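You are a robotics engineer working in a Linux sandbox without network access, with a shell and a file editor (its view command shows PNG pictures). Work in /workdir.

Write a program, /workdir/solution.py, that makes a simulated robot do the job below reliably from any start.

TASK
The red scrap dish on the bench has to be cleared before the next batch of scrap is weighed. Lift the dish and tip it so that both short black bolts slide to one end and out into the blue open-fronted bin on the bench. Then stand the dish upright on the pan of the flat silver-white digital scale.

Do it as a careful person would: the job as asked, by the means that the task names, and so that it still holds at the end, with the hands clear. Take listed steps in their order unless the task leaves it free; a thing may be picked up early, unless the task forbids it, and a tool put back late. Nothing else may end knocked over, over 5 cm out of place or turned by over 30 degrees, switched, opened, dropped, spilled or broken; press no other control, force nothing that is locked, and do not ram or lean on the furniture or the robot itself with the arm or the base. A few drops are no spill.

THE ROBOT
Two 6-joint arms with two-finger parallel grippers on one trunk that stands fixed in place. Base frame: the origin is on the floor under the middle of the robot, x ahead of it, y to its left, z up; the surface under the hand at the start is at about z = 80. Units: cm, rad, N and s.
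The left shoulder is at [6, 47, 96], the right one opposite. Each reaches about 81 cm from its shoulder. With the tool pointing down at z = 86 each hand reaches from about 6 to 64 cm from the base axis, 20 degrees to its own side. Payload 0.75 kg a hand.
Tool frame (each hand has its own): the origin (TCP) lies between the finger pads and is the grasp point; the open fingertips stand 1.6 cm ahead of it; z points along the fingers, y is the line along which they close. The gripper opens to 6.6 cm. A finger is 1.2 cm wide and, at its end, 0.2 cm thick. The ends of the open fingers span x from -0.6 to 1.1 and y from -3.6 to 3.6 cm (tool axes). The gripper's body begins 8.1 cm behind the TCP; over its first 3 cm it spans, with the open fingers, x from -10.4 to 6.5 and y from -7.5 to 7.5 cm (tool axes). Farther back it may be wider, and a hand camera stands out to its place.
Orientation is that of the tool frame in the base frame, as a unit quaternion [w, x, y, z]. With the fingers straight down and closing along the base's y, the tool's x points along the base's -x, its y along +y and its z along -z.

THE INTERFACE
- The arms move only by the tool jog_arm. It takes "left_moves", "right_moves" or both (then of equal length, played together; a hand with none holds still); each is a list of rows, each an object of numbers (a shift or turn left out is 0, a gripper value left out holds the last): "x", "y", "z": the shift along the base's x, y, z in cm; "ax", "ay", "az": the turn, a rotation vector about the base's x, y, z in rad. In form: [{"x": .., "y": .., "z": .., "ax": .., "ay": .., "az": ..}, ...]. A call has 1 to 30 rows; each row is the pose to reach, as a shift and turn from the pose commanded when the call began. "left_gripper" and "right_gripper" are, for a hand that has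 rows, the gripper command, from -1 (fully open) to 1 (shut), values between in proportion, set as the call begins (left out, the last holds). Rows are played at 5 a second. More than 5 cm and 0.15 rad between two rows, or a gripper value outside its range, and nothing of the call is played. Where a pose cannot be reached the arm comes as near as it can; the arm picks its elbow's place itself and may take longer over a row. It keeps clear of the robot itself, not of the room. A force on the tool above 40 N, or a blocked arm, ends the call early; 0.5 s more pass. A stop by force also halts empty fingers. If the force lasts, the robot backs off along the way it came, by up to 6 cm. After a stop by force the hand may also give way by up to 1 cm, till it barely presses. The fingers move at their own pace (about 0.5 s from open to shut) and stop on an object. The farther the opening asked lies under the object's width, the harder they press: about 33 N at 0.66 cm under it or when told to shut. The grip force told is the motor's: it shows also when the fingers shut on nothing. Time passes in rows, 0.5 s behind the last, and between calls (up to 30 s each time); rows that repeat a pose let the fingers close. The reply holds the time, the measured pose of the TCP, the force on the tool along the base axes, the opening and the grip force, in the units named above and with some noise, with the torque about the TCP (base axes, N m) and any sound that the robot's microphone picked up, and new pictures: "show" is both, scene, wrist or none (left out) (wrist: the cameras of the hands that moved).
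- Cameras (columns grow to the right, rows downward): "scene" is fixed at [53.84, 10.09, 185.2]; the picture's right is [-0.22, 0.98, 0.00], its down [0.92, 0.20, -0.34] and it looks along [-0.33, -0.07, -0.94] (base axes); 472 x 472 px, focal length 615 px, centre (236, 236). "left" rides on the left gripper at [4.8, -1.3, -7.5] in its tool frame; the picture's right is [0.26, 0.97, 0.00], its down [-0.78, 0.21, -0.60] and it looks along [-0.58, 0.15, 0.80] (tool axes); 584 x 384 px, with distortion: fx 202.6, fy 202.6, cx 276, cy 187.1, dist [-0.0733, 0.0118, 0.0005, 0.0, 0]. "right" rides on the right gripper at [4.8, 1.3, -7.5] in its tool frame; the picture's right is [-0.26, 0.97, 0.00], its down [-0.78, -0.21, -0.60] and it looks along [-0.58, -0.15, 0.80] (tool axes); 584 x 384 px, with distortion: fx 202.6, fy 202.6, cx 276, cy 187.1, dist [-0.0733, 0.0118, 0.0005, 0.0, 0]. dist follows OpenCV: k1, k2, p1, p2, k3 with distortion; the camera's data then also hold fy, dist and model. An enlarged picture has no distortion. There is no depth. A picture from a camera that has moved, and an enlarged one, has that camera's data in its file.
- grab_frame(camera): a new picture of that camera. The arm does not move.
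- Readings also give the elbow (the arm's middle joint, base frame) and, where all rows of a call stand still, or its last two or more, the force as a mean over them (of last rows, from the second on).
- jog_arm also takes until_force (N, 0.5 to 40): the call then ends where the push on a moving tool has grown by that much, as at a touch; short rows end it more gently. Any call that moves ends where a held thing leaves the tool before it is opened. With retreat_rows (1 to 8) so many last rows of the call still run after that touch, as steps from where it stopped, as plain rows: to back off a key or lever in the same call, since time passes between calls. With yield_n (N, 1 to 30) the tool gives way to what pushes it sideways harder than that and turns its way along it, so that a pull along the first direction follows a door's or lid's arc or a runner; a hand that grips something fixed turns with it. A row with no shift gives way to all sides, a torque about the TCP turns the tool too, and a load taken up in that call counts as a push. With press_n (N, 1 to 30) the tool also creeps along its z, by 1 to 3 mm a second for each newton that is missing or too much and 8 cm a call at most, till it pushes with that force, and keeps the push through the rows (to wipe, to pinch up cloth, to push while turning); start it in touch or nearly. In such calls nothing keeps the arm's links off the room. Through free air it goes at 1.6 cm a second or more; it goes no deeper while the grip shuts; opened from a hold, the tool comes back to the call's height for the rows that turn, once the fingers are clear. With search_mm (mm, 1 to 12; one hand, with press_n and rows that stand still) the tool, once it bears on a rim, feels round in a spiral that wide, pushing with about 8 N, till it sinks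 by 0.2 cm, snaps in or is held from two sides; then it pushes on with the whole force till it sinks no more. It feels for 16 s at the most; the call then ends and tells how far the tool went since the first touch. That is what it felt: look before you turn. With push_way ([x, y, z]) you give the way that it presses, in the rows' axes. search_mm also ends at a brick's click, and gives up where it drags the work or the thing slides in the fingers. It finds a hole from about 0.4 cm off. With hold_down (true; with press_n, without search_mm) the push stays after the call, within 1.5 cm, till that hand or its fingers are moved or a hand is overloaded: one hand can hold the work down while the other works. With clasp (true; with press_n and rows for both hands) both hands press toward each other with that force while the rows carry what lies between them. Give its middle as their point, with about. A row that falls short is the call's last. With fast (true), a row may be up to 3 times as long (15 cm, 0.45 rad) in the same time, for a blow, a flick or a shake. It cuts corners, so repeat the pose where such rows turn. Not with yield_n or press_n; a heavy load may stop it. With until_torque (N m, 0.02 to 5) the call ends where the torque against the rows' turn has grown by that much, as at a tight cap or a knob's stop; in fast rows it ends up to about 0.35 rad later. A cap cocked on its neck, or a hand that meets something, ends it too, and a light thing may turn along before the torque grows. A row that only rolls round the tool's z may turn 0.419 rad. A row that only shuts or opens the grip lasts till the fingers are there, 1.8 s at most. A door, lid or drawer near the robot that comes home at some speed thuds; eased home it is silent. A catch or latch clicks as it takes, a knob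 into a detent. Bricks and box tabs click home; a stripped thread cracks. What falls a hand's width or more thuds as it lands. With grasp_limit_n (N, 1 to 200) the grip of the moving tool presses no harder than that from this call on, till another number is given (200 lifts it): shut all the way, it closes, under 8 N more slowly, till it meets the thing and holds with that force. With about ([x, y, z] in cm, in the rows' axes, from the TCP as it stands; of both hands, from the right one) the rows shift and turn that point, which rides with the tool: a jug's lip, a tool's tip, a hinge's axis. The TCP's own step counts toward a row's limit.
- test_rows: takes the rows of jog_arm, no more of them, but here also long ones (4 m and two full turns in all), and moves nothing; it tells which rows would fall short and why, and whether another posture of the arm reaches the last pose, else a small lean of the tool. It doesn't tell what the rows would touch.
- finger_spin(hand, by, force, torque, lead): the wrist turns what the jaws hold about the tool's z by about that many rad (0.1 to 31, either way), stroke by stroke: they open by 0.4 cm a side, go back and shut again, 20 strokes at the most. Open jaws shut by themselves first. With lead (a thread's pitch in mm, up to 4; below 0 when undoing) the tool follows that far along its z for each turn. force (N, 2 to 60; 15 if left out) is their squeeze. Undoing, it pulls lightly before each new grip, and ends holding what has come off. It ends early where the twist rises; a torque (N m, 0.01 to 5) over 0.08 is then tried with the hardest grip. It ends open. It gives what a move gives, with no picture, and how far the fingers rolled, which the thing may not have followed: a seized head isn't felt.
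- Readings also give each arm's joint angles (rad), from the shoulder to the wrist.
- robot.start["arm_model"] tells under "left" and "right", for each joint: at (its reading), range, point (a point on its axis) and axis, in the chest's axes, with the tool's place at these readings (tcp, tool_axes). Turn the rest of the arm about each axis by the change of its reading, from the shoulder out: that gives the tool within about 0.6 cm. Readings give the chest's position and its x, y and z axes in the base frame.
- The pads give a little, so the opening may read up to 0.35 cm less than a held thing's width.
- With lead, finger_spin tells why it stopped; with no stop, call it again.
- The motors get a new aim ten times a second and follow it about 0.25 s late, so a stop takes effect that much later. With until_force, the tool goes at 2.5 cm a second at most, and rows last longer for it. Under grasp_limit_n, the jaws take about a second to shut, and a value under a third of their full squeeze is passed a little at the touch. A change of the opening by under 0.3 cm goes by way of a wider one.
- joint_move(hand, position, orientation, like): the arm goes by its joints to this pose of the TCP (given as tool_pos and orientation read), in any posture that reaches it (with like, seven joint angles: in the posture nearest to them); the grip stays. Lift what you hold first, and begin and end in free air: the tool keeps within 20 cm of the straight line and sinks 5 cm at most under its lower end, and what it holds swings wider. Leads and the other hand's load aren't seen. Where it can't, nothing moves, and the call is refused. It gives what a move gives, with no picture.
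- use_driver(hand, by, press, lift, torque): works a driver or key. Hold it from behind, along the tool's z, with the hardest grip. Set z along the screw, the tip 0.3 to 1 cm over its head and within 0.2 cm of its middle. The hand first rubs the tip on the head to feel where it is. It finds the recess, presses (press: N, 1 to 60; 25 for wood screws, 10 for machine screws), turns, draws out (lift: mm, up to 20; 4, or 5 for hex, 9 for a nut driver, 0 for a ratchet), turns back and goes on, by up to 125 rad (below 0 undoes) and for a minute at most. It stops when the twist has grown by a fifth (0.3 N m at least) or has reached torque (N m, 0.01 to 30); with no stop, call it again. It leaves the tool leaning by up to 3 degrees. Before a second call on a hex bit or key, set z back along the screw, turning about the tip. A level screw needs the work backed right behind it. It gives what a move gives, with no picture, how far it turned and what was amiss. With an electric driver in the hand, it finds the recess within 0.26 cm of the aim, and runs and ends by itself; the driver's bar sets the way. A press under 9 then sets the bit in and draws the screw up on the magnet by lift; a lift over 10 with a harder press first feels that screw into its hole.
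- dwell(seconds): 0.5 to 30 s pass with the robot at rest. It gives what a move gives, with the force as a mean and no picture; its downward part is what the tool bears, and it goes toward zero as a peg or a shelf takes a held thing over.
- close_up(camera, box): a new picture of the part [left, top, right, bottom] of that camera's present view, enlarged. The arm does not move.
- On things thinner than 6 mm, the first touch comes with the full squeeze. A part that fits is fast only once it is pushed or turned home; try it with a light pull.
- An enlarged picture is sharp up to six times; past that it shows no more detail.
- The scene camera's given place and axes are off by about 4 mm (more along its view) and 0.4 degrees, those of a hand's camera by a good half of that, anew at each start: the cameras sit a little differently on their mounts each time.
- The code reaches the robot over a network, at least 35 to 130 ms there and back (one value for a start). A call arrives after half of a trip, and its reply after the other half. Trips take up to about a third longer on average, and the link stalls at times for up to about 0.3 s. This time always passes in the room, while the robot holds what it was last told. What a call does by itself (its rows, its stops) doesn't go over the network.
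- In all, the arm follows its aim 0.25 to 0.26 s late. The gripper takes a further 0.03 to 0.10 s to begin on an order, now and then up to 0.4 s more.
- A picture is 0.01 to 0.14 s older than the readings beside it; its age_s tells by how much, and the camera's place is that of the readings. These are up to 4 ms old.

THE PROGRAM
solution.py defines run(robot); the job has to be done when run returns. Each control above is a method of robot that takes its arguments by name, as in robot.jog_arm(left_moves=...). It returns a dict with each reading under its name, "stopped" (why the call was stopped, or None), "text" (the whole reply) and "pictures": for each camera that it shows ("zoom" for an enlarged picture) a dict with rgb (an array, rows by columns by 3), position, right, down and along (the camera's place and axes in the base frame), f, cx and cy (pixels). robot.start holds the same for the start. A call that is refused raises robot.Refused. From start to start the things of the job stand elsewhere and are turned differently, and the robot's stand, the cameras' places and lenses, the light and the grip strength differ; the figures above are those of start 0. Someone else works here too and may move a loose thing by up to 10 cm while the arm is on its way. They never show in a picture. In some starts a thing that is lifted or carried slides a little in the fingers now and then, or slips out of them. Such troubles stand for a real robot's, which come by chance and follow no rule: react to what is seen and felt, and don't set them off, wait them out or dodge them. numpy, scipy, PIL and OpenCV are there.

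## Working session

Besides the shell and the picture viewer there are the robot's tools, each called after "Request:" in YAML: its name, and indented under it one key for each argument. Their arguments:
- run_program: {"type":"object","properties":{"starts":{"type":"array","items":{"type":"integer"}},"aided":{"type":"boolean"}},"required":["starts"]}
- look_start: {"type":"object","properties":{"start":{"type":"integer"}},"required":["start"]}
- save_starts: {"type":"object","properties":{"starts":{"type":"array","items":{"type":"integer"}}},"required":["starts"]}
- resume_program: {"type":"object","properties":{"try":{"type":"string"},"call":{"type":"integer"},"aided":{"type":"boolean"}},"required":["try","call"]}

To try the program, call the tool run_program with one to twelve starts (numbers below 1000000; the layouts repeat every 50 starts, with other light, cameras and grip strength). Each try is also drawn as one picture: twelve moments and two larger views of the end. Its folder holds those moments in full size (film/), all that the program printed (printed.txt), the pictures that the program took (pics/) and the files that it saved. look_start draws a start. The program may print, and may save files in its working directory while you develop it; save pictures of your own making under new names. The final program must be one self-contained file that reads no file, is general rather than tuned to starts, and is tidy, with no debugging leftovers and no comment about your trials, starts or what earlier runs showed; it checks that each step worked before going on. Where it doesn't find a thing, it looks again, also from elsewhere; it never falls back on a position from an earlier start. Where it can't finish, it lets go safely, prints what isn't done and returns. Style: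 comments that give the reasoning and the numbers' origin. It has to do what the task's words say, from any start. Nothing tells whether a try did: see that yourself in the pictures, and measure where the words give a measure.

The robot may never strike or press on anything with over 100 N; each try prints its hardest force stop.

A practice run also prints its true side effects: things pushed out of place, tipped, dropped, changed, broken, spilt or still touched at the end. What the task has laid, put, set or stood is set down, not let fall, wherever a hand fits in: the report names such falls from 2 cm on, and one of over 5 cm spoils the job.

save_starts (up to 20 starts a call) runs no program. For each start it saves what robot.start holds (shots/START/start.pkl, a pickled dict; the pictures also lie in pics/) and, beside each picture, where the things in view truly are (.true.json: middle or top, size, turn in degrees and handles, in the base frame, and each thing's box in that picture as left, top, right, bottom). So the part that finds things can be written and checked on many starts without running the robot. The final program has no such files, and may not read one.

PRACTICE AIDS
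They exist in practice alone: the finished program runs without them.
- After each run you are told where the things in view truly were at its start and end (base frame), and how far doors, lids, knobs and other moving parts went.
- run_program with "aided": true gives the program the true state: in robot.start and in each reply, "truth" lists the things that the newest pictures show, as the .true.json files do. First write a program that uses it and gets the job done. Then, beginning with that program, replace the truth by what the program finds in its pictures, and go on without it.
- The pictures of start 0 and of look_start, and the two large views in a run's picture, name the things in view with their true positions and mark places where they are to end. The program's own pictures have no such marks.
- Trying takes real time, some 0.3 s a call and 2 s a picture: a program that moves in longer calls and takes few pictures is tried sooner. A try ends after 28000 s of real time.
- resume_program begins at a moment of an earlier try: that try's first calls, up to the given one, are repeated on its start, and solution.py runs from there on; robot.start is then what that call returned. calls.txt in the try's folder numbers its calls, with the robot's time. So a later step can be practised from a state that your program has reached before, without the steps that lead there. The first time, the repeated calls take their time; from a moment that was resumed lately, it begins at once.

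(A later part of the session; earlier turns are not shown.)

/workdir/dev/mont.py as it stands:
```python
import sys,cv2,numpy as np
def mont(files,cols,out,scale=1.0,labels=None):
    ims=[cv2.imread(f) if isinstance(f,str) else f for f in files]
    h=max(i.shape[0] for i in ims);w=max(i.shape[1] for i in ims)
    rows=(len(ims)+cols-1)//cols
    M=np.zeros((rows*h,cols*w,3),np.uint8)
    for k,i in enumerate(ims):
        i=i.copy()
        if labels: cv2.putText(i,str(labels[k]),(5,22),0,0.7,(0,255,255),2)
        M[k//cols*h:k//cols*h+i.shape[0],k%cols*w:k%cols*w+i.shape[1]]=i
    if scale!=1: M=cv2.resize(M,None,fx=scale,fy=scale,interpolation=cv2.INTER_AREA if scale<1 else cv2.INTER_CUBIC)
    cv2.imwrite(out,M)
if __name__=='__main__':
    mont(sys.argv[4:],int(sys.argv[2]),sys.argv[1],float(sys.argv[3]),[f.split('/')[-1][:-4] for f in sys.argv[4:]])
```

Request:
run_program:
  starts: [32,33,34,35,36,37,38,39,40,41,42,43]

```text
start 32: the program ran to its end; ended at 217 s after 149 calls; force stops 0; side effects: none; picture: runs/037_start32/film.png
truly, at the start (base frame, cm): scrap dish middle [40.0, -5.0, 81.5], turned -90.0 degrees; reject bin middle [41.7, 13.6, 83.7], turned -118.0 degrees; short reject bolt middle [40.0, -3.5, 81.6], turned -90.0 degrees; short reject bolt middle [40.0, -6.5, 81.6], turned -90.0 degrees; digital scale pan top [42.8, -27.0, 81.8], turned -90.0 degrees; digital scale tare button middle [32.4, -32.5, 81.9], slid to -0.0 (shut 0.0, open 0.2); digital scale middle [41.0, -27.0, 80.9], turned -90.0 degrees; left nest clamp middle [65.5, -17.0, 88.2], turned to 0.0 degrees (shut 0.0, open 100.0); flange bolt middle [59.5, 10.5, 82.6], turned -90.0 degrees; flange bolt middle [59.5, 6.0, 82.6], turned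 -67.0 degrees; alignment pin middle [59.5, -10.0, 82.7], turned -70.0 degrees; flange bolt middle [59.5, 1.5, 82.6], turned -44.0 degrees; alignment pin middle [59.5, -6.5, 82.7], turned -90.0 degrees
truly, at the end (base frame, cm): scrap dish middle [43.1, -26.5, 83.3], turned -99.0 degrees; reject bin middle [41.7, 13.7, 83.7], turned -118.0 degrees; short reject bolt middle [41.6, 9.2, 81.2], turned 87.0 degrees; short reject bolt middle [42.5, 11.2, 81.2], turned 131.0 degrees; digital scale pan top [42.8, -27.0, 81.8], turned -90.0 degrees; digital scale tare button middle [32.4, -32.5, 81.9], slid to -0.0 (shut 0.0, open 0.2); digital scale middle [41.0, -27.0, 80.9], turned -90.0 degrees
truly, parts that move: digital scale tare button slides from 0 (shut) to 2 (open) mm: -0 at the start, -0 to -0 on the way, -0 at the end; left nest clamp turns from 0 (shut) to 100 (open) degrees: 0 at the start, 0 to 0 on the way, 0 at the end; test bolt turns from 0 (shut) to 790 (open) degrees: 0 at the start, 0 to 0 on the way, 0 at the end; scanner trigger slides from 0 (shut) to 4 (open) mm: -0 at the start, -0 to -0 on the way, -0 at the end; right bench drawer slides from 0 (shut) to 330 (open) mm: 0 at the start, 0 to 0 on the way, 0 at the end
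Setback: the dish is not in the fingers.
Done: both bolts are in the bin and the dish stands on the scale.

start 33: the program ran to its end; ended at 137 s after 93 calls; force stops 0; side effects: none; picture: runs/037_start33/film.png
truly, at the start (base frame, cm): scrap dish middle [35.0, -5.0, 81.5], turned -90.0 degrees; reject bin middle [31.8, 20.6, 83.7], turned 125.0 degrees; short reject bolt middle [35.0, -3.5, 81.6], turned -90.0 degrees; short reject bolt middle [35.0, -6.5, 81.6], turned -90.0 degrees; digital scale pan top [37.8, -27.0, 81.8], turned -90.0 degrees; digital scale middle [36.0, -27.0, 80.9], turned -90.0 degrees; digital scale tare button middle [27.4, -32.5, 81.9], slid to -0.0 (shut 0.0, open 0.2); flange bolt middle [54.5, 10.5, 82.6], turned -90.0 degrees; flange bolt middle [54.5, 6.0, 82.6], turned -67.0 degrees; flange bolt middle [54.5, 1.5, 82.6], turned -44.0 degrees; direction switch middle [61.4, 34.0, 107.5], slid to 0.0 (shut 0.0, open 1.2); flange bolt middle [58.0, 10.5, 82.6], turned -21.0 degrees; alignment pin middle [54.5, -10.0, 82.7], turned -70.0 degrees; flange bolt middle [58.0, 6.0, 82.6], turned 2.0 degrees; alignment pin middle [54.5, -6.5, 82.7], turned -90.0 degrees; left nest clamp middle [60.5, -16.9, 88.2], turned to 0.0 degrees (shut 0.0, open 100.0)
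truly, at the end (base frame, cm): scrap dish middle [37.7, -26.9, 83.3], turned -91.0 degrees; reject bin middle [31.8, 20.6, 83.7], turned 125.0 degrees; short reject bolt middle [32.5, 22.9, 81.3], turned -41.0 degrees; short reject bolt middle [35.5, 21.9, 81.7], turned 55.0 degrees; digital scale pan top [37.8, -27.0, 81.8], turned -90.0 degrees; digital scale tare button middle [27.4, -32.5, 81.9], slid to -0.0 (shut 0.0, open 0.2); digital scale middle [36.0, -27.0, 80.9], turned -90.0 degrees
truly, parts that move: digital scale tare button slides from 0 (shut) to 2 (open) mm: -0 at the start, -0 to -0 on the way, -0 at the end; direction switch slides from 0 (shut) to 12 (open) mm: 0 at the start, 0 to 0 on the way, 0 at the end; left nest clamp turns from 0 (shut) to 100 (open) degrees: 0 at the start, 0 to 0 on the way, 0 at the end; test bolt turns from 0 (shut) to 790 (open) degrees: 0 at the start, 0 to 0 on the way, 0 at the end; right bench drawer slides from 0 (shut) to 330 (open) mm: 0 at the start, 0 to 0 on the way, 0 at the end
Done: both bolts are in the bin and the dish stands on the scale.

start 34: the program ran to its end; ended at 359 s after 252 calls; force stops 0; side effects: none; picture: runs/037_start34/film.png
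truly, at the start (base frame, cm): scrap dish middle [35.0, 5.0, 81.5], turned -90.0 degrees; reject bin middle [34.6, 19.0, 83.7], turned -89.0 degrees; short reject bolt middle [35.0, 6.5, 81.6], turned -90.0 degrees; short reject bolt middle [35.0, 3.5, 81.6], turned -90.0 degrees; digital scale pan top [37.8, -17.0, 81.8], turned -90.0 degrees; digital scale tare button middle [27.4, -22.5, 81.9], slid to -0.0 (shut 0.0, open 0.2); digital scale middle [36.0, -17.0, 80.9], turned -90.0 degrees; flange bolt middle [54.5, 11.5, 82.6], turned -44.0 degrees; flange bolt middle [54.5, 16.0, 82.6], turned -67.0 degrees; flange bolt middle [54.5, 20.5, 82.6], turned -90.0 degrees; left nest clamp middle [60.5, -6.9, 88.2], turned to 0.0 degrees (shut 0.0, open 100.0); alignment pin middle [54.5, 3.5, 82.7], turned -90.0 degrees; flange bolt middle [58.0, 11.5, 82.6], turned 25.0 degrees; alignment pin middle [54.5, 0.0, 82.7], turned -70.0 degrees; flange bolt middle [58.0, 16.0, 82.6], turned 2.0 degrees; flange bolt middle [58.0, 20.5, 82.6], turned -21.0 degrees
truly, at the end (base frame, cm): scrap dish middle [34.3, 2.0, 83.1], turned 56.0 degrees; reject bin middle [34.6, 19.0, 83.7], turned -89.0 degrees; short reject bolt middle [48.7, -18.8, 81.2], turned 157.0 degrees; digital scale pan top [37.8, -17.0, 81.8], turned -90.0 degrees; digital scale tare button middle [27.4, -22.5, 81.9], slid to -0.0 (shut 0.0, open 0.2); digital scale middle [36.0, -17.0, 80.9], turned -90.0 degrees
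truly, parts that move: digital scale tare button slides from 0 (shut) to 2 (open) mm: -0 at the start, -0 to -0 on the way, -0 at the end; left nest clamp turns from 0 (shut) to 100 (open) degrees: 0 at the start, 0 to 0 on the way, 0 at the end; test bolt turns from 0 (shut) to 790 (open) degrees: 0 at the start, 0 to 0 on the way, 0 at the end
Setback: the fingers are not astride the wall.
Setback: the left hand did not get where it was sent.
Setback: the left hand did not get where it was sent.
Setback: the left hand did not get where it was sent.
Setback: the left hand did not get where it was sent.
Setback: the left hand did not get where it was sent.
Setback: the left hand did not get where it was sent.
Setback: the left hand did not get where it was sent.
Setback: the left hand did not get where it was sent.
Setback: the left hand did not get where it was sent.
Setback: the left hand did not get where it was sent.
Setback: the left hand did not get where it was sent.
Setback: the left hand did not get where it was sent.
Not done: only 0 of the 2 bolts were seen in the bin; the dish does not stand on the scale.

start 35: the program ran to its end; ended at 183 s after 138 calls; force stops 0; side effects: none; picture: runs/037_start35/film.png
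truly, at the start (base frame, cm): scrap dish middle [35.0, -5.0, 81.5], turned -90.0 degrees; reject bin middle [31.8, 15.2, 83.7], turned -18.0 degrees; short reject bolt middle [35.0, -3.5, 81.6], turned -90.0 degrees; short reject bolt middle [35.0, -6.5, 81.6], turned -90.0 degrees; digital scale pan top [37.8, -27.0, 81.8], turned -90.0 degrees; digital scale middle [36.0, -27.0, 80.9], turned -90.0 degrees; digital scale tare button middle [27.4, -32.5, 81.9], slid to -0.0 (shut 0.0, open 0.2); flange bolt middle [54.5, 6.0, 82.6], turned -67.0 degrees; left nest clamp middle [60.5, -16.9, 88.2], turned to 0.0 degrees (shut 0.0, open 100.0); flange bolt middle [54.5, 10.5, 82.6], turned -90.0 degrees; flange bolt middle [54.5, 1.5, 82.6], turned -44.0 degrees; alignment pin middle [54.5, -10.0, 82.7], turned -70.0 degrees; flange bolt middle [58.0, 6.0, 82.6], turned 2.0 degrees; flange bolt middle [58.0, 10.5, 82.6], turned -21.0 degrees; alignment pin middle [54.5, -6.5, 82.7], turned -90.0 degrees; flange bolt middle [58.0, 1.5, 82.6], turned 25.0 degrees
truly, at the end (base frame, cm): scrap dish middle [37.6, -27.2, 83.3], turned 120.0 degrees; reject bin middle [31.8, 15.2, 83.7], turned -18.0 degrees; short reject bolt middle [33.3, 18.3, 81.2], turned 15.0 degrees; short reject bolt middle [28.2, 14.7, 81.4], turned -140.0 degrees; digital scale pan top [37.8, -27.0, 81.8], turned -90.0 degrees; digital scale tare button middle [27.4, -32.5, 81.9], slid to -0.0 (shut 0.0, open 0.2); digital scale middle [36.0, -27.0, 80.9], turned -90.0 degrees
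truly, parts that move: digital scale tare button slides from 0 (shut) to 2 (open) mm: -0 at the start, -0 to -0 on the way, -0 at the end; left nest clamp turns from 0 (shut) to 100 (open) degrees: 0 at the start, 0 to 0 on the way, 0 at the end; test bolt turns from 0 (shut) to 790 (open) degrees: 0 at the start, 0 to 0 on the way, 0 at the end; right bench drawer slides from 0 (shut) to 330 (open) mm: 0 at the start, 0 to 0 on the way, 0 at the end
Done: both bolts are in the bin and the dish stands on the scale.

start 36: the program ran to its end; ended at 130 s after 99 calls; force stops 0; side effects: none; picture: runs/037_start36/film.png
truly, at the start (base frame, cm): scrap dish middle [35.0, 0.0, 81.5], turned -90.0 degrees; reject bin middle [36.4, 26.0, 83.7], turned 55.0 degrees; short reject bolt middle [35.0, 1.5, 81.6], turned -90.0 degrees; short reject bolt middle [35.0, -1.5, 81.6], turned -90.0 degrees; digital scale pan top [37.8, -22.0, 81.8], turned -90.0 degrees; digital scale middle [36.0, -22.0, 80.9], turned -90.0 degrees; digital scale tare button middle [27.4, -27.5, 81.9], slid to -0.0 (shut 0.0, open 0.2); flange bolt middle [54.5, 15.5, 82.6], turned -90.0 degrees; flange bolt middle [54.5, 11.0, 82.6], turned -67.0 degrees; direction switch middle [61.4, 39.0, 107.5], slid to 0.0 (shut 0.0, open 1.2); flange bolt middle [54.5, 6.5, 82.6], turned -44.0 degrees; flange bolt middle [58.0, 15.5, 82.6], turned -21.0 degrees; battery pack middle [62.0, 42.0, 111.9], turned -90.0 degrees; flange bolt middle [58.0, 11.0, 82.6], turned 2.0 degrees; flange bolt middle [58.0, 6.5, 82.6], turned 25.0 degrees; test bolt middle [60.0, 27.5, 85.6], turned to 0.0 degrees (shut 0.0, open 790.0)
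truly, at the end (base frame, cm): scrap dish middle [37.6, -22.3, 83.3], turned -96.0 degrees; reject bin middle [36.4, 26.0, 83.7], turned 55.0 degrees; short reject bolt middle [39.3, 22.0, 81.2], turned -77.0 degrees; short reject bolt middle [35.4, 31.8, 81.7], turned 104.0 degrees; digital scale pan top [37.8, -22.0, 81.8], turned -90.0 degrees; digital scale tare button middle [27.4, -27.5, 81.9], slid to -0.0 (shut 0.0, open 0.2); digital scale middle [36.0, -22.0, 80.9], turned -90.0 degrees
truly, parts that move: digital scale tare button slides from 0 (shut) to 2 (open) mm: -0 at the start, -0 to -0 on the way, -0 at the end; direction switch slides from 0 (shut) to 12 (open) mm: 0 at the start, 0 to 0 on the way, 0 at the end; test bolt turns from 0 (shut) to 790 (open) degrees: 0 at the start, 0 to 0 on the way, 0 at the end; left nest clamp turns from 0 (shut) to 100 (open) degrees: 0 at the start, 0 to 0 on the way, 0 at the end
Done: both bolts are in the bin and the dish stands on the scale.

start 37: the program ran to its end; ended at 146 s after 100 calls; force stops 0; side effects: none; picture: runs/037_start37/film.png
truly, at the start (base frame, cm): scrap dish middle [35.0, 0.0, 81.5], turned -90.0 degrees; reject bin middle [38.5, 30.0, 83.7], turned -89.0 degrees; short reject bolt middle [35.0, 1.5, 81.6], turned -90.0 degrees; short reject bolt middle [35.0, -1.5, 81.6], turned -90.0 degrees; digital scale pan top [37.8, -22.0, 81.8], turned -90.0 degrees; digital scale middle [36.0, -22.0, 80.9], turned -90.0 degrees; digital scale tare button middle [27.4, -27.5, 81.9], slid to -0.0 (shut 0.0, open 0.2); direction switch middle [61.4, 39.0, 107.5], slid to 0.0 (shut 0.0, open 1.2); flange bolt middle [54.5, 15.5, 82.6], turned -90.0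 degrees; flange bolt middle [54.5, 11.0, 82.6], turned -67.0 degrees; flange bolt middle [54.5, 6.5, 82.6], turned -44.0 degrees; battery pack middle [62.0, 42.0, 111.9], turned -90.0 degrees; flange bolt middle [58.0, 15.5, 82.6], turned -21.0 degrees; flange bolt middle [58.0, 11.0, 82.6], turned 2.0 degrees; test bolt middle [60.0, 27.5, 85.6], turned to 0.0 degrees (shut 0.0, open 790.0); alignment pin middle [54.5, -5.0, 82.7], turned -70.0 degrees
truly, at the end (base frame, cm): scrap dish middle [38.0, -22.2, 83.3], turned -94.0 degrees; reject bin middle [38.5, 30.4, 83.7], turned -87.0 degrees; short reject bolt middle [44.8, 28.6, 81.7], turned -23.0 degrees; short reject bolt middle [45.1, 30.7, 81.3], turned 150.0 degrees; digital scale pan top [37.8, -22.0, 81.8], turned -90.0 degrees; digital scale tare button middle [27.4, -27.5, 81.9], slid to -0.0 (shut 0.0, open 0.2); digital scale middle [36.0, -22.0, 80.9], turned -90.0 degrees
truly, parts that move: digital scale tare button slides from 0 (shut) to 2 (open) mm: -0 at the start, -0 to -0 on the way, -0 at the end; direction switch slides from 0 (shut) to 12 (open) mm: 0 at the start, 0 to 0 on the way, 0 at the end; test bolt turns from 0 (shut) to 790 (open) degrees: 0 at the start, 0 to 0 on the way, 0 at the end; left nest clamp turns from 0 (shut) to 100 (open) degrees: 0 at the start, 0 to 0 on the way, 0 at the end; left bench drawer slides from 0 (shut) to 330 (open) mm: 0 at the start, 0 to 0 on the way, 0 at the end; right bench drawer slides from 0 (shut) to 330 (open) mm: 0 at the start, 0 to 0 on the way, 0 at the end
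Done: both bolts are in the bin and the dish stands on the scale.

start 38: the program ran to its end; ended at 129 s after 97 calls; force stops 0; side effects: none; picture: runs/037_start38/film.png
truly, at the start (base frame, cm): scrap dish middle [35.0, 5.0, 81.5], turned -90.0 degrees; reject bin middle [29.5, 23.8, 83.7], turned 170.0 degrees; short reject bolt middle [35.0, 6.5, 81.6], turned -90.0 degrees; short reject bolt middle [35.0, 3.5, 81.6], turned -90.0 degrees; digital scale pan top [37.8, -17.0, 81.8], turned -90.0 degrees; digital scale middle [36.0, -17.0, 80.9], turned -90.0 degrees; digital scale tare button middle [27.4, -22.5, 81.9], slid to -0.0 (shut 0.0, open 0.2); flange bolt middle [54.5, 20.5, 82.6], turned -90.0 degrees; flange bolt middle [54.5, 16.0, 82.6], turned -67.0 degrees; flange bolt middle [54.5, 11.5, 82.6], turned -44.0 degrees; left nest clamp middle [60.5, -6.9, 88.2], turned to 0.0 degrees (shut 0.0, open 100.0); direction switch middle [61.4, 44.0, 107.5], slid to 0.0 (shut 0.0, open 1.2); alignment pin middle [54.5, 0.0, 82.7], turned -70.0 degrees; flange bolt middle [58.0, 20.5, 82.6], turned -21.0 degrees; flange bolt middle [58.0, 16.0, 82.6], turned 2.0 degrees; alignment pin middle [54.5, 3.5, 82.7], turned -90.0 degrees
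truly, at the end (base frame, cm): scrap dish middle [37.7, -17.0, 83.3], turned -86.0 degrees; reject bin middle [29.5, 23.8, 83.7], turned 170.0 degrees; short reject bolt middle [33.0, 24.1, 81.7], turned -165.0 degrees; short reject bolt middle [27.4, 24.6, 81.2], turned -86.0 degrees; digital scale pan top [37.8, -17.0, 81.8], turned -90.0 degrees; digital scale tare button middle [27.4, -22.5, 81.9], slid to -0.0 (shut 0.0, open 0.2); digital scale middle [36.0, -17.0, 80.9], turned -90.0 degrees
truly, parts that move: digital scale tare button slides from 0 (shut) to 2 (open) mm: -0 at the start, -0 to -0 on the way, -0 at the end; left nest clamp turns from 0 (shut) to 100 (open) degrees: 0 at the start, 0 to 0 on the way, 0 at the end; direction switch slides from 0 (shut) to 12 (open) mm: 0 at the start, 0 to 0 on the way, 0 at the end; right bench drawer slides from 0 (shut) to 330 (open) mm: 0 at the start, 0 to 0 on the way, 0 at the end
Done: both bolts are in the bin and the dish stands on the scale.

start 39: the program ran to its end; ended at 180 s after 137 calls; force stops 0; side effects: none; picture: runs/037_start39/film.png
truly, at the start (base frame, cm): scrap dish middle [35.0, -5.0, 81.5], turned -90.0 degrees; reject bin middle [38.6, 11.9, 83.7], turned -145.0 degrees; short reject bolt middle [35.0, -3.5, 81.6], turned -90.0 degrees; short reject bolt middle [35.0, -6.5, 81.6], turned -90.0 degrees; digital scale pan top [37.8, -27.0, 81.8], turned -90.0 degrees; digital scale middle [36.0, -27.0, 80.9], turned -90.0 degrees; battery pack middle [62.0, 37.0, 111.9], turned -90.0 degrees; digital scale tare button middle [27.4, -32.5, 81.9], slid to -0.0 (shut 0.0, open 0.2); direction switch middle [61.4, 34.0, 107.5], slid to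 0.0 (shut 0.0, open 1.2); cordless nutrunner middle [62.0, 37.0, 95.3], turned -90.0 degrees; nutrunner trigger middle [64.7, 37.0, 101.3], slid to -0.0 (shut 0.0, open 0.6); left nest clamp middle [60.5, -16.9, 88.2], turned to 0.0 degrees (shut 0.0, open 100.0); pallet switch middle [57.5, 55.5, 88.2], turned to 0.0 degrees (shut 0.0, open 90.0); alignment pin middle [54.5, -10.0, 82.7], turned -70.0 degrees; alignment pin middle [54.5, -6.5, 82.7], turned -90.0 degrees; slide switch middle [57.5, 64.5, 88.2], turned to 0.0 degrees (shut 0.0, open 90.0)
truly, at the end (base frame, cm): scrap dish middle [37.9, -26.8, 83.3], turned 89.0 degrees; reject bin middle [38.6, 11.9, 83.7], turned -145.0 degrees; short reject bolt middle [40.5, 14.4, 81.4], turned -43.0 degrees; short reject bolt middle [37.6, 16.5, 81.4], turned -51.0 degrees; digital scale pan top [37.8, -27.0, 81.8], turned -90.0 degrees; digital scale tare button middle [27.4, -32.5, 81.9], slid to -0.0 (shut 0.0, open 0.2); digital scale middle [36.0, -27.0, 80.9], turned -90.0 degrees
truly, parts that move: digital scale tare button slides from 0 (shut) to 2 (open) mm: -0 at the start, -0 to -0 on the way, -0 at the end; direction switch slides from 0 (shut) to 12 (open) mm: 0 at the start, 0 to 0 on the way, 0 at the end; nutrunner trigger slides from 0 (shut) to 6 (open) mm: -0 at the start, -0 to -0 on the way, -0 at the end; left nest clamp turns from 0 (shut) to 100 (open) degrees: 0 at the start, 0 to 0 on the way, 0 at the end; pallet switch turns from 0 (shut) to 90 (open) degrees: 0 at the start, 0 to 0 on the way, 0 at the end; slide switch turns from 0 (shut) to 90 (open) degrees: 0 at the start, 0 to 0 on the way, 0 at the end; test bolt turns from 0 (shut) to 790 (open) degrees: 0 at the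 start, 0 to 0 on the way, 0 at the end
Done: both bolts are in the bin and the dish stands on the scale.

start 40: the program ran to its end; ended at 207 s after 138 calls; force stops 0; side effects: none; picture: runs/037_start40/film.png
truly, at the start (base frame, cm): scrap dish middle [45.0, -10.0, 81.5], turned -90.0 degrees; reject bin middle [45.7, 14.6, 83.7], turned 17.0 degrees; short reject bolt middle [45.0, -8.5, 81.6], turned -90.0 degrees; short reject bolt middle [45.0, -11.5, 81.6], turned -90.0 degrees; digital scale pan top [47.8, -32.0, 81.8], turned -90.0 degrees; digital scale tare button middle [37.4, -37.5, 81.9], slid to -0.0 (shut 0.0, open 0.2); digital scale middle [46.0, -32.0, 80.9], turned -90.0 degrees
truly, at the end (base frame, cm): scrap dish middle [47.8, -32.0, 83.3], turned -91.0 degrees; reject bin middle [45.7, 14.5, 83.7], turned 17.0 degrees; short reject bolt middle [42.7, 15.2, 81.7], turned 127.0 degrees; short reject bolt middle [42.7, 18.3, 81.2], turned 152.0 degrees; digital scale pan top [47.8, -32.0, 81.8], turned -90.0 degrees; digital scale tare button middle [37.4, -37.5, 81.9], slid to -0.0 (shut 0.0, open 0.2)
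truly, parts that move: digital scale tare button slides from 0 (shut) to 2 (open) mm: -0 at the start, -0 to -0 on the way, -0 at the end; left nest clamp turns from 0 (shut) to 100 (open) degrees: 0 at the start, 0 to 0 on the way, 0 at the end; test bolt turns from 0 (shut) to 790 (open) degrees: 0 at the start, 0 to 0 on the way, 0 at the end; left bench drawer slides from 0 (shut) to 330 (open) mm: 0 at the start, 0 to 0 on the way, 0 at the end; scanner trigger slides from 0 (shut) to 4 (open) mm: -0 at the start, -0 to -0 on the way, -0 at the end; right bench drawer slides from 0 (shut) to 330 (open) mm: 0 at the start, 0 to 0 on the way, 0 at the end
Setback: the dish is not where it was.
Done: both bolts are in the bin and the dish stands on the scale.

start 41: the program ran to its end; ended at 144 s after 106 calls; force stops 0; side effects: none; picture: runs/037_start41/film.png
truly, at the start (base frame, cm): scrap dish middle [40.0, 5.0, 81.5], turned -90.0 degrees; reject bin middle [38.0, 35.9, 83.7], turned -163.0 degrees; short reject bolt middle [40.0, 6.5, 81.6], turned -90.0 degrees; short reject bolt middle [40.0, 3.5, 81.6], turned -90.0 degrees; digital scale pan top [42.8, -17.0, 81.8], turned -90.0 degrees; digital scale tare button middle [32.4, -22.5, 81.9], slid to -0.0 (shut 0.0, open 0.2); digital scale middle [41.0, -17.0, 80.9], turned -90.0 degrees; flange bolt middle [59.5, 20.5, 82.6], turned -90.0 degrees; flange bolt middle [59.5, 16.0, 82.6], turned -67.0 degrees; alignment pin middle [59.5, 0.0, 82.7], turned -70.0 degrees; left nest clamp middle [65.5, -6.9, 88.2], turned to 0.0 degrees (shut 0.0, open 100.0); direction switch middle [66.4, 44.0, 107.5], slid to 0.0 (shut 0.0, open 1.2); flange bolt middle [59.5, 11.5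, 82.6], turned -44.0 degrees
truly, at the end (base frame, cm): scrap dish middle [42.3, -16.7, 83.3], turned -92.0 degrees; reject bin middle [37.9, 35.9, 83.7], turned -163.0 degrees; short reject bolt middle [38.6, 31.7, 81.7], turned -89.0 degrees; short reject bolt middle [39.3, 33.3, 81.2], turned -78.0 degrees; digital scale pan top [42.8, -17.0, 81.8], turned -90.0 degrees; digital scale tare button middle [32.4, -22.5, 81.9], slid to -0.0 (shut 0.0, open 0.2); digital scale middle [41.0, -17.0, 80.9], turned -90.0 degrees
truly, parts that move: digital scale tare button slides from 0 (shut) to 2 (open) mm: -0 at the start, -0 to -0 on the way, -0 at the end; left nest clamp turns from 0 (shut) to 100 (open) degrees: 0 at the start, 0 to 0 on the way, 0 at the end; direction switch slides from 0 (shut) to 12 (open) mm: 0 at the start, 0 to 0 on the way, 0 at the end; test bolt turns from 0 (shut) to 790 (open) degrees: 0 at the start, 0 to 0 on the way, 0 at the end; left bench drawer slides from 0 (shut) to 330 (open) mm: 0 at the start, 0 to 0 on the way, 0 at the end; right bench drawer slides from 0 (shut) to 330 (open) mm: 0 at the start, 0 to 0 on the way, 0 at the end
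Setback: the dish is not where it was.
Done: both bolts are in the bin and the dish stands on the scale.

start 42: the program ran to its end; ended at 134 s after 102 calls; force stops 0; side effects: none; picture: runs/037_start42/film.png
truly, at the start (base frame, cm): scrap dish middle [35.0, 5.0, 81.5], turned -90.0 degrees; reject bin middle [30.5, 32.6, 83.7], turned -23.0 degrees; short reject bolt middle [35.0, 6.5, 81.6], turned -90.0 degrees; short reject bolt middle [35.0, 3.5, 81.6], turned -90.0 degrees; digital scale pan top [37.8, -17.0, 81.8], turned -90.0 degrees; digital scale middle [36.0, -17.0, 80.9], turned -90.0 degrees; digital scale tare button middle [27.4, -22.5, 81.9], slid to -0.0 (shut 0.0, open 0.2); flange bolt middle [54.5, 16.0, 82.6], turned -67.0 degrees; flange bolt middle [54.5, 20.5, 82.6], turned -90.0 degrees; flange bolt middle [54.5, 11.5, 82.6], turned -44.0 degrees; left nest clamp middle [60.5, -6.9, 88.2], turned to 0.0 degrees (shut 0.0, open 100.0); flange bolt middle [58.0, 16.0, 82.6], turned 2.0 degrees; flange bolt middle [58.0, 20.5, 82.6], turned -21.0 degrees; alignment pin middle [54.5, 0.0, 82.7], turned -70.0 degrees; flange bolt middle [58.0, 11.5, 82.6], turned 25.0 degrees; alignment pin middle [54.5, 3.5, 82.7], turned -90.0 degrees
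truly, at the end (base frame, cm): scrap dish middle [38.3, -17.3, 83.3], turned -90.0 degrees; reject bin middle [30.6, 32.7, 83.7], turned -23.0 degrees; short reject bolt middle [32.3, 29.4, 81.2], turned 132.0 degrees; short reject bolt middle [27.9, 29.9, 81.7], turned -92.0 degrees; digital scale pan top [37.8, -17.0, 81.8], turned -90.0 degrees; digital scale tare button middle [27.4, -22.5, 81.9], slid to -0.0 (shut 0.0, open 0.2); digital scale middle [36.0, -17.0, 80.9], turned -90.0 degrees
truly, parts that move: digital scale tare button slides from 0 (shut) to 2 (open) mm: -0 at the start, -0 to -0 on the way, -0 at the end; left nest clamp turns from 0 (shut) to 100 (open) degrees: 0 at the start, 0 to 0 on the way, 0 at the end; test bolt turns from 0 (shut) to 790 (open) degrees: 0 at the start, 0 to 0 on the way, 0 at the end; left bench drawer slides from 0 (shut) to 330 (open) mm: 0 at the start, 0 to 0 on the way, 0 at the end; right bench drawer slides from 0 (shut) to 330 (open) mm: 0 at the start, 0 to 0 on the way, 0 at the end
Done: both bolts are in the bin and the dish stands on the scale.

start 43: the program ran to its end; ended at 196 s after 139 calls; force stops 0; side effects: none; picture: runs/037_start43/film.png
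truly, at the start (base frame, cm): scrap dish middle [35.0, -5.0, 81.5], turned -90.0 degrees; reject bin middle [31.5, 11.3, 83.7], turned -123.0 degrees; short reject bolt middle [35.0, -3.5, 81.6], turned -90.0 degrees; short reject bolt middle [35.0, -6.5, 81.6], turned -90.0 degrees; digital scale pan top [37.8, -27.0, 81.8], turned -90.0 degrees; battery pack middle [62.0, 37.0, 111.9], turned -90.0 degrees; direction switch middle [61.4, 34.0, 107.5], slid to 0.0 (shut 0.0, open 1.2); digital scale middle [36.0, -27.0, 80.9], turned -90.0 degrees; digital scale tare button middle [27.4, -32.5, 81.9], slid to -0.0 (shut 0.0, open 0.2); cordless nutrunner middle [62.0, 37.0, 95.3], turned -90.0 degrees; pallet switch middle [57.5, 55.5, 88.2], turned to 0.0 degrees (shut 0.0, open 90.0); left nest clamp middle [60.5, -16.9, 88.2], turned to 0.0 degrees (shut 0.0, open 100.0); slide switch middle [57.5, 64.5, 88.2], turned to 0.0 degrees (shut 0.0, open 90.0); alignment pin middle [54.5, -10.0, 82.7], turned -70.0 degrees; alignment pin middle [54.5, -6.5, 82.7], turned -90.0 degrees
truly, at the end (base frame, cm): scrap dish middle [37.7, -26.6, 83.3], turned 93.0 degrees; reject bin middle [31.5, 11.3, 83.7], turned -123.0 degrees; short reject bolt middle [36.1, 13.0, 81.7], turned -4.0 degrees; short reject bolt middle [30.7, 13.5, 81.2], turned -40.0 degrees; digital scale pan top [37.8, -27.0, 81.8], turned -90.0 degrees; digital scale tare button middle [27.4, -32.5, 81.9], slid to -0.0 (shut 0.0, open 0.2); digital scale middle [36.0, -27.0, 80.9], turned -90.0 degrees
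truly, parts that move: direction switch slides from 0 (shut) to 12 (open) mm: 0 at the start, 0 to 0 on the way, 0 at the end; digital scale tare button slides from 0 (shut) to 2 (open) mm: -0 at the start, -0 to -0 on the way, -0 at the end; pallet switch turns from 0 (shut) to 90 (open) degrees: 0 at the start, 0 to 0 on the way, 0 at the end; left nest clamp turns from 0 (shut) to 100 (open) degrees: 0 at the start, 0 to 0 on the way, 0 at the end; slide switch turns from 0 (shut) to 90 (open) degrees: 0 at the start, 0 to 0 on the way, 0 at the end; right bench drawer slides from 0 (shut) to 330 (open) mm: 0 at the start, 0 to 0 on the way, 0 at the end
Setback: the dish has been moved.
Done: both bolts are in the bin and the dish stands on the scale.
```

View /workdir/runs/037_start34/film.png

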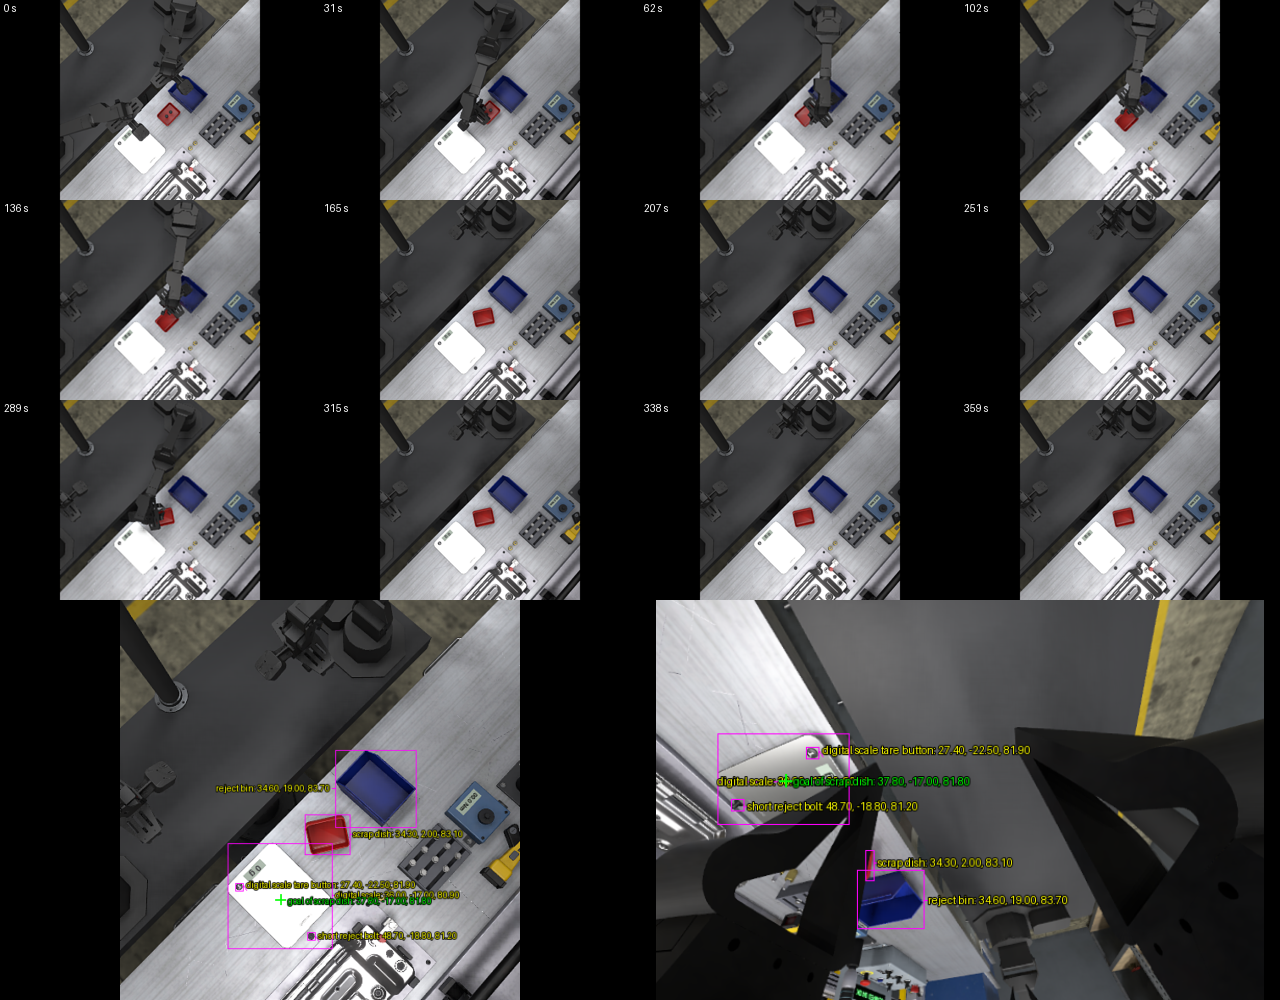

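```bash
cd /workdir && cut -c1-200 runs/037_start34/calls.txt | head -150; ls runs/037_start34/pics | grep png | tr '\n' ' '
```

```text
1 3.4 s jog_arm
2 6.9 s jog_arm
3 6.9 s grab_frame
4 7.2 s close_up
5 19.0 s jog_arm
6 19.0 s grab_frame
7 20.4 s jog_arm
8 20.5 s grab_frame
9 21.7 s jog_arm
10 21.9 s grab_frame
11 23.4 s jog_arm
12 23.4 s grab_frame
13 23.7 s grab_frame
14 25.6 s jog_arm
15 27.1 s jog_arm
16 27.1 s grab_frame
17 29.1 s jog_arm
18 30.7 s jog_arm
19 30.8 s grab_frame
20 31.1 s grab_frame
21 34.8 s jog_arm
22 34.9 s grab_frame
23 35.1 s grab_frame
24 35.3 s close_up
25 39.5 s jog_arm
26 39.6 s grab_frame
27 39.9 s grab_frame
28 40.1 s close_up
29 42.8 s jog_arm
30 42.9 s grab_frame
31 43.1 s close_up
32 47.1 s jog_arm
33 48.7 s dwell
34 54.4 s jog_arm
35 54.5 s grab_frame
36 61.8 s jog_arm
37 63.2 s jog_arm
38 63.3 s grab_frame
39 63.6 s grab_frame
40 63.9 s close_up
41 65.1 s jog_arm
42 65.2 s grab_frame
43 66.2 s jog_arm
44 67.0 s jog_arm
45 67.8 s jog_arm
46 68.6 s jog_arm
47 69.4 s jog_arm
48 70.2 s jog_arm
49 71.0 s jog_arm
50 72.8 s jog_arm
51 74.7 s jog_arm
52 80.8 s jog_arm
53 80.9 s grab_frame
54 81.2 s close_up
55 82.0 s grab_frame
56 82.2 s close_up
57 85.3 s jog_arm
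58 85.4 s grab_frame
59 85.6 s close_up
60 88.6 s jog_arm
61 101.7 s jog_arm
62 101.8 s grab_frame
63 103.0 s jog_arm
64 103.1 s grab_frame
65 104.5 s jog_arm
66 104.5 s grab_frame
67 104.8 s grab_frame
68 106.7 s jog_arm
69 107.5 s jog_arm
70 107.6 s grab_frame
71 109.5 s jog_arm
72 115.6 s jog_arm
73 115.7 s grab_frame
74 115.9 s close_up
75 116.7 s grab_frame
76 116.9 s close_up
77 120.0 s jog_arm
78 120.1 s grab_frame
79 120.3 s close_up
80 123.3 s jog_arm
81 136.5 s jog_arm
82 136.6 s grab_frame
83 137.7 s jog_arm
84 137.8 s grab_frame
85 138.9 s jog_arm
86 139.0 s grab_frame
87 139.2 s grab_frame
88 141.2 s jog_arm
89 142.0 s jog_arm
90 142.1 s grab_frame
91 144.0 s jog_arm
92 145.6 s jog_arm
93 145.7 s grab_frame
94 148.7 s jog_arm
95 148.7 s grab_frame
96 149.0 s grab_frame
97 149.3 s close_up
98 150.5 s jog_arm
99 150.6 s grab_frame
100 151.7 s jog_arm
101 152.5 s jog_arm
102 153.3 s jog_arm
103 154.1 s jog_arm
104 154.9 s jog_arm
105 155.7 s jog_arm
106 156.5 s jog_arm
107 158.3 s jog_arm
108 160.1 s jog_arm
109 165.2 s jog_arm
110 165.2 s grab_frame
111 165.5 s close_up
112 166.3 s grab_frame
113 166.5 s close_up
114 169.6 s jog_arm
115 169.7 s grab_frame
116 169.9 s close_up
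117 172.9 s jog_arm
118 179.3 s jog_arm
119 179.4 s grab_frame
120 180.8 s jog_arm
121 180.8 s grab_frame
122 181.8 s jog_arm
123 185.4 s jog_arm
124 185.5 s grab_frame
125 185.8 s close_up
126 186.7 s grab_frame
127 186.9 s close_up
128 190.0 s jog_arm
129 190.1 s grab_frame
130 190.3 s close_up
131 193.2 s jog_arm
132 199.6 s jog_arm
133 199.7 s grab_frame
134 201.1 s jog_arm
135 201.2 s grab_frame
136 202.1 s jog_arm
137 202.2 s grab_frame
138 203.2 s jog_arm
139 206.8 s jog_arm
140 206.9 s grab_frame
141 207.1 s close_up
142 207.9 s grab_frame
143 208.1 s close_up
144 211.2 s jog_arm
145 211.3 s grab_frame
146 211.5 s close_up
147 214.5 s jog_arm
148 220.8 s jog_arm
149 220.8 s grab_frame
150 222.3 s jog_arm
000_left.png 000_right.png 000_scene.png 004_scene.png 005_zoom.png 008_left.png 010_left.png 012_left.png 014_left.png 015_scene.png 018_left.png 022_left.png 023_scene.png 025_left.png 026_scene.png 027_zoom.png 029_left.png 030_scene.png 031_zoom.png 033_scene.png 034_zoom.png 040_left.png 044_left.png 045_scene.png 046_zoom.png 048_scene.png 061_scene.png 062_zoom.png 063_scene.png 064_zoom.png 066_left.png 067_zoom.png 072_left.png 074_left.png 076_left.png 077_scene.png 080_left.png 084_scene.png 085_zoom.png 086_scene.png 087_zoom.png 089_left.png 090_zoom.png 095_left.png 097_left.png 099_left.png 100_scene.png 103_left.png 106_left.png 109_left.png 110_scene.png 111_zoom.png 113_scene.png 125_scene.png 126_zoom.png 127_scene.png 128_zoom.png 130_left.png 131_zoom.png 135_left.png 137_left.png 140_scene.png 141_zoom.png 142_scene.png 143_zoom.png 145_left.png 146_zoom.png 150_left.png 152_left.png 154_left.png 157_scene.png 158_zoom.png 159_scene.png 160_zoom.png 162_left.png 163_zoom.png 167_left.png 169_left.png 171_left.png 174_scene.png 175_zoom.png 176_scene.png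 177_zoom.png 179_left.png 180_zoom.png 184_left.png 186_left.png 188_left.png 192_scene.png 193_zoom.png 194_scene.png 195_zoom.png 197_left.png 198_zoom.png 201_left.png 204_left.png 206_left.png 209_scene.png 210_zoom.png 211_scene.png 212_zoom.png 214_left.png 215_zoom.png 218_left.png 220_left.png 223_left.png 226_scene.png 227_zoom.png 228_scene.png 229_zoom.png 231_left.png 232_zoom.png 235_left.png 237_left.png 240_left.png 243_scene.png 244_zoom.png 245_scene.png 246_zoom.png 248_left.png 249_zoom.png 252_left.png 254_left.png 256_left.png 262_scene.png 263_zoom.png 264_scene.png 265_zoom.png 267_left.png 268_zoom.png 271_left.png 273_left.png 
```

```bash
cd /workdir && P=runs/037_start34/pics && python3 dev/mont.py dev/m.png 4 0.75 $P/005_zoom.png $P/018_left.png $P/022_left.png $P/023_scene.png $P/025_left.png $P/026_scene.png $P/027_zoom.png $P/029_left.png $P/030_scene.png $P/031_zoom.png $P/033_scene.png $P/034_zoom.png $P/040_left.png $P/044_left.png $P/046_zoom.png $P/062_zoom.png
```

```text
(no output)
```

View /workdir/dev/m.png

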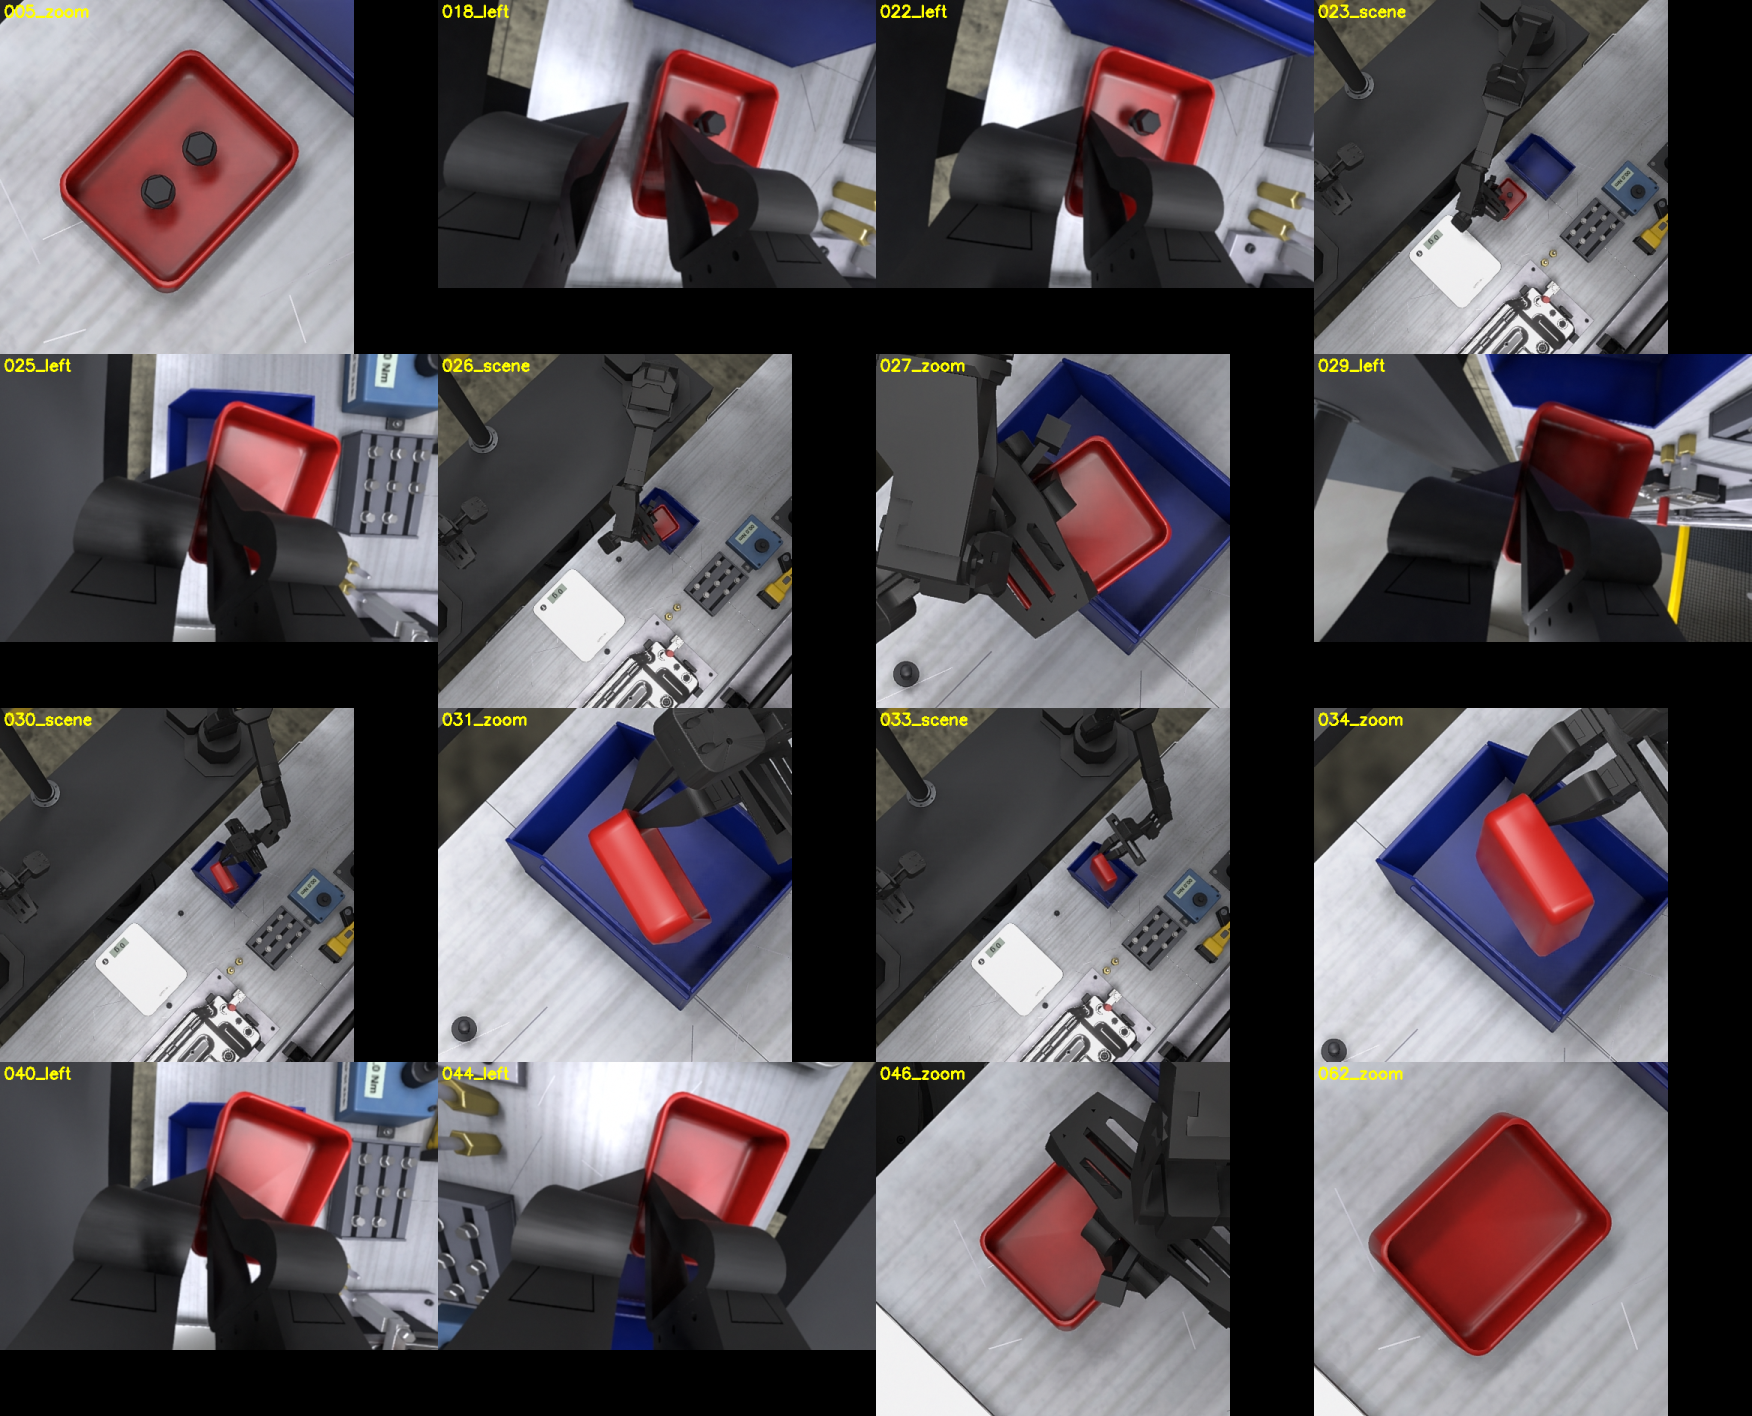

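```bash
cd /workdir; cat dev/slides.py | head -40; cat dev/events.py | head -40
```

```text
import glob,re,ast,numpy as np
n=0
for f in sorted(glob.glob('runs/*/log.txt')):
    L=open(f).read().split('\n'); prev=None; state=None; pstate=None; n+=1
    for i,l in enumerate(L):
        if l.startswith('> take'): prev=None; who=l
        if 'grab_frame' in l: state=l
        m=re.search(r'= measure_hold (\[.*?\]) lean (-?\d+)',l)
        if m:
            g=(np.array(ast.literal_eval(m.group(1))),int(m.group(2)))
            if prev is not None and (abs(g[1]-prev[1])>6 or np.linalg.norm(g[0]-prev[0])>0.6):
                print(f[5:-8],who,prev,'->',g)
                for s in (pstate,state): print('      ',re.sub(r'bin\[.*?scale\S*','',s).strip()[:150])
            prev=g; pstate=state
print(n)
import re,glob,numpy as np
n=0
for d in sorted(glob.glob('runs/0[012]*_start*')):
    try: L=open(d+'/log.txt').read().split('\n')
    except Exception: continue
    last={}; ctxs=[]; ok=False
    for i,l in enumerate(L):
        if l.startswith('>'): ctxs.append(l[2:].replace('left','l').replace('right','r'))
        for name in ('bin','scale'):
            m=re.search(name+r'(\[[^\]]*\])y(-?\d+)t',l)
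            if m and 'grab_frame' in l:
                ok=True; p=np.array(eval(m.group(1)))
                if name in last and np.linalg.norm(p-last[name])>1: print(d[5:],name,last[name][:2],p[:2],[c for c in ctxs if c!='round'][-4:],l.split()[0])
                last[name]=p
    n+=ok
print(n)
```

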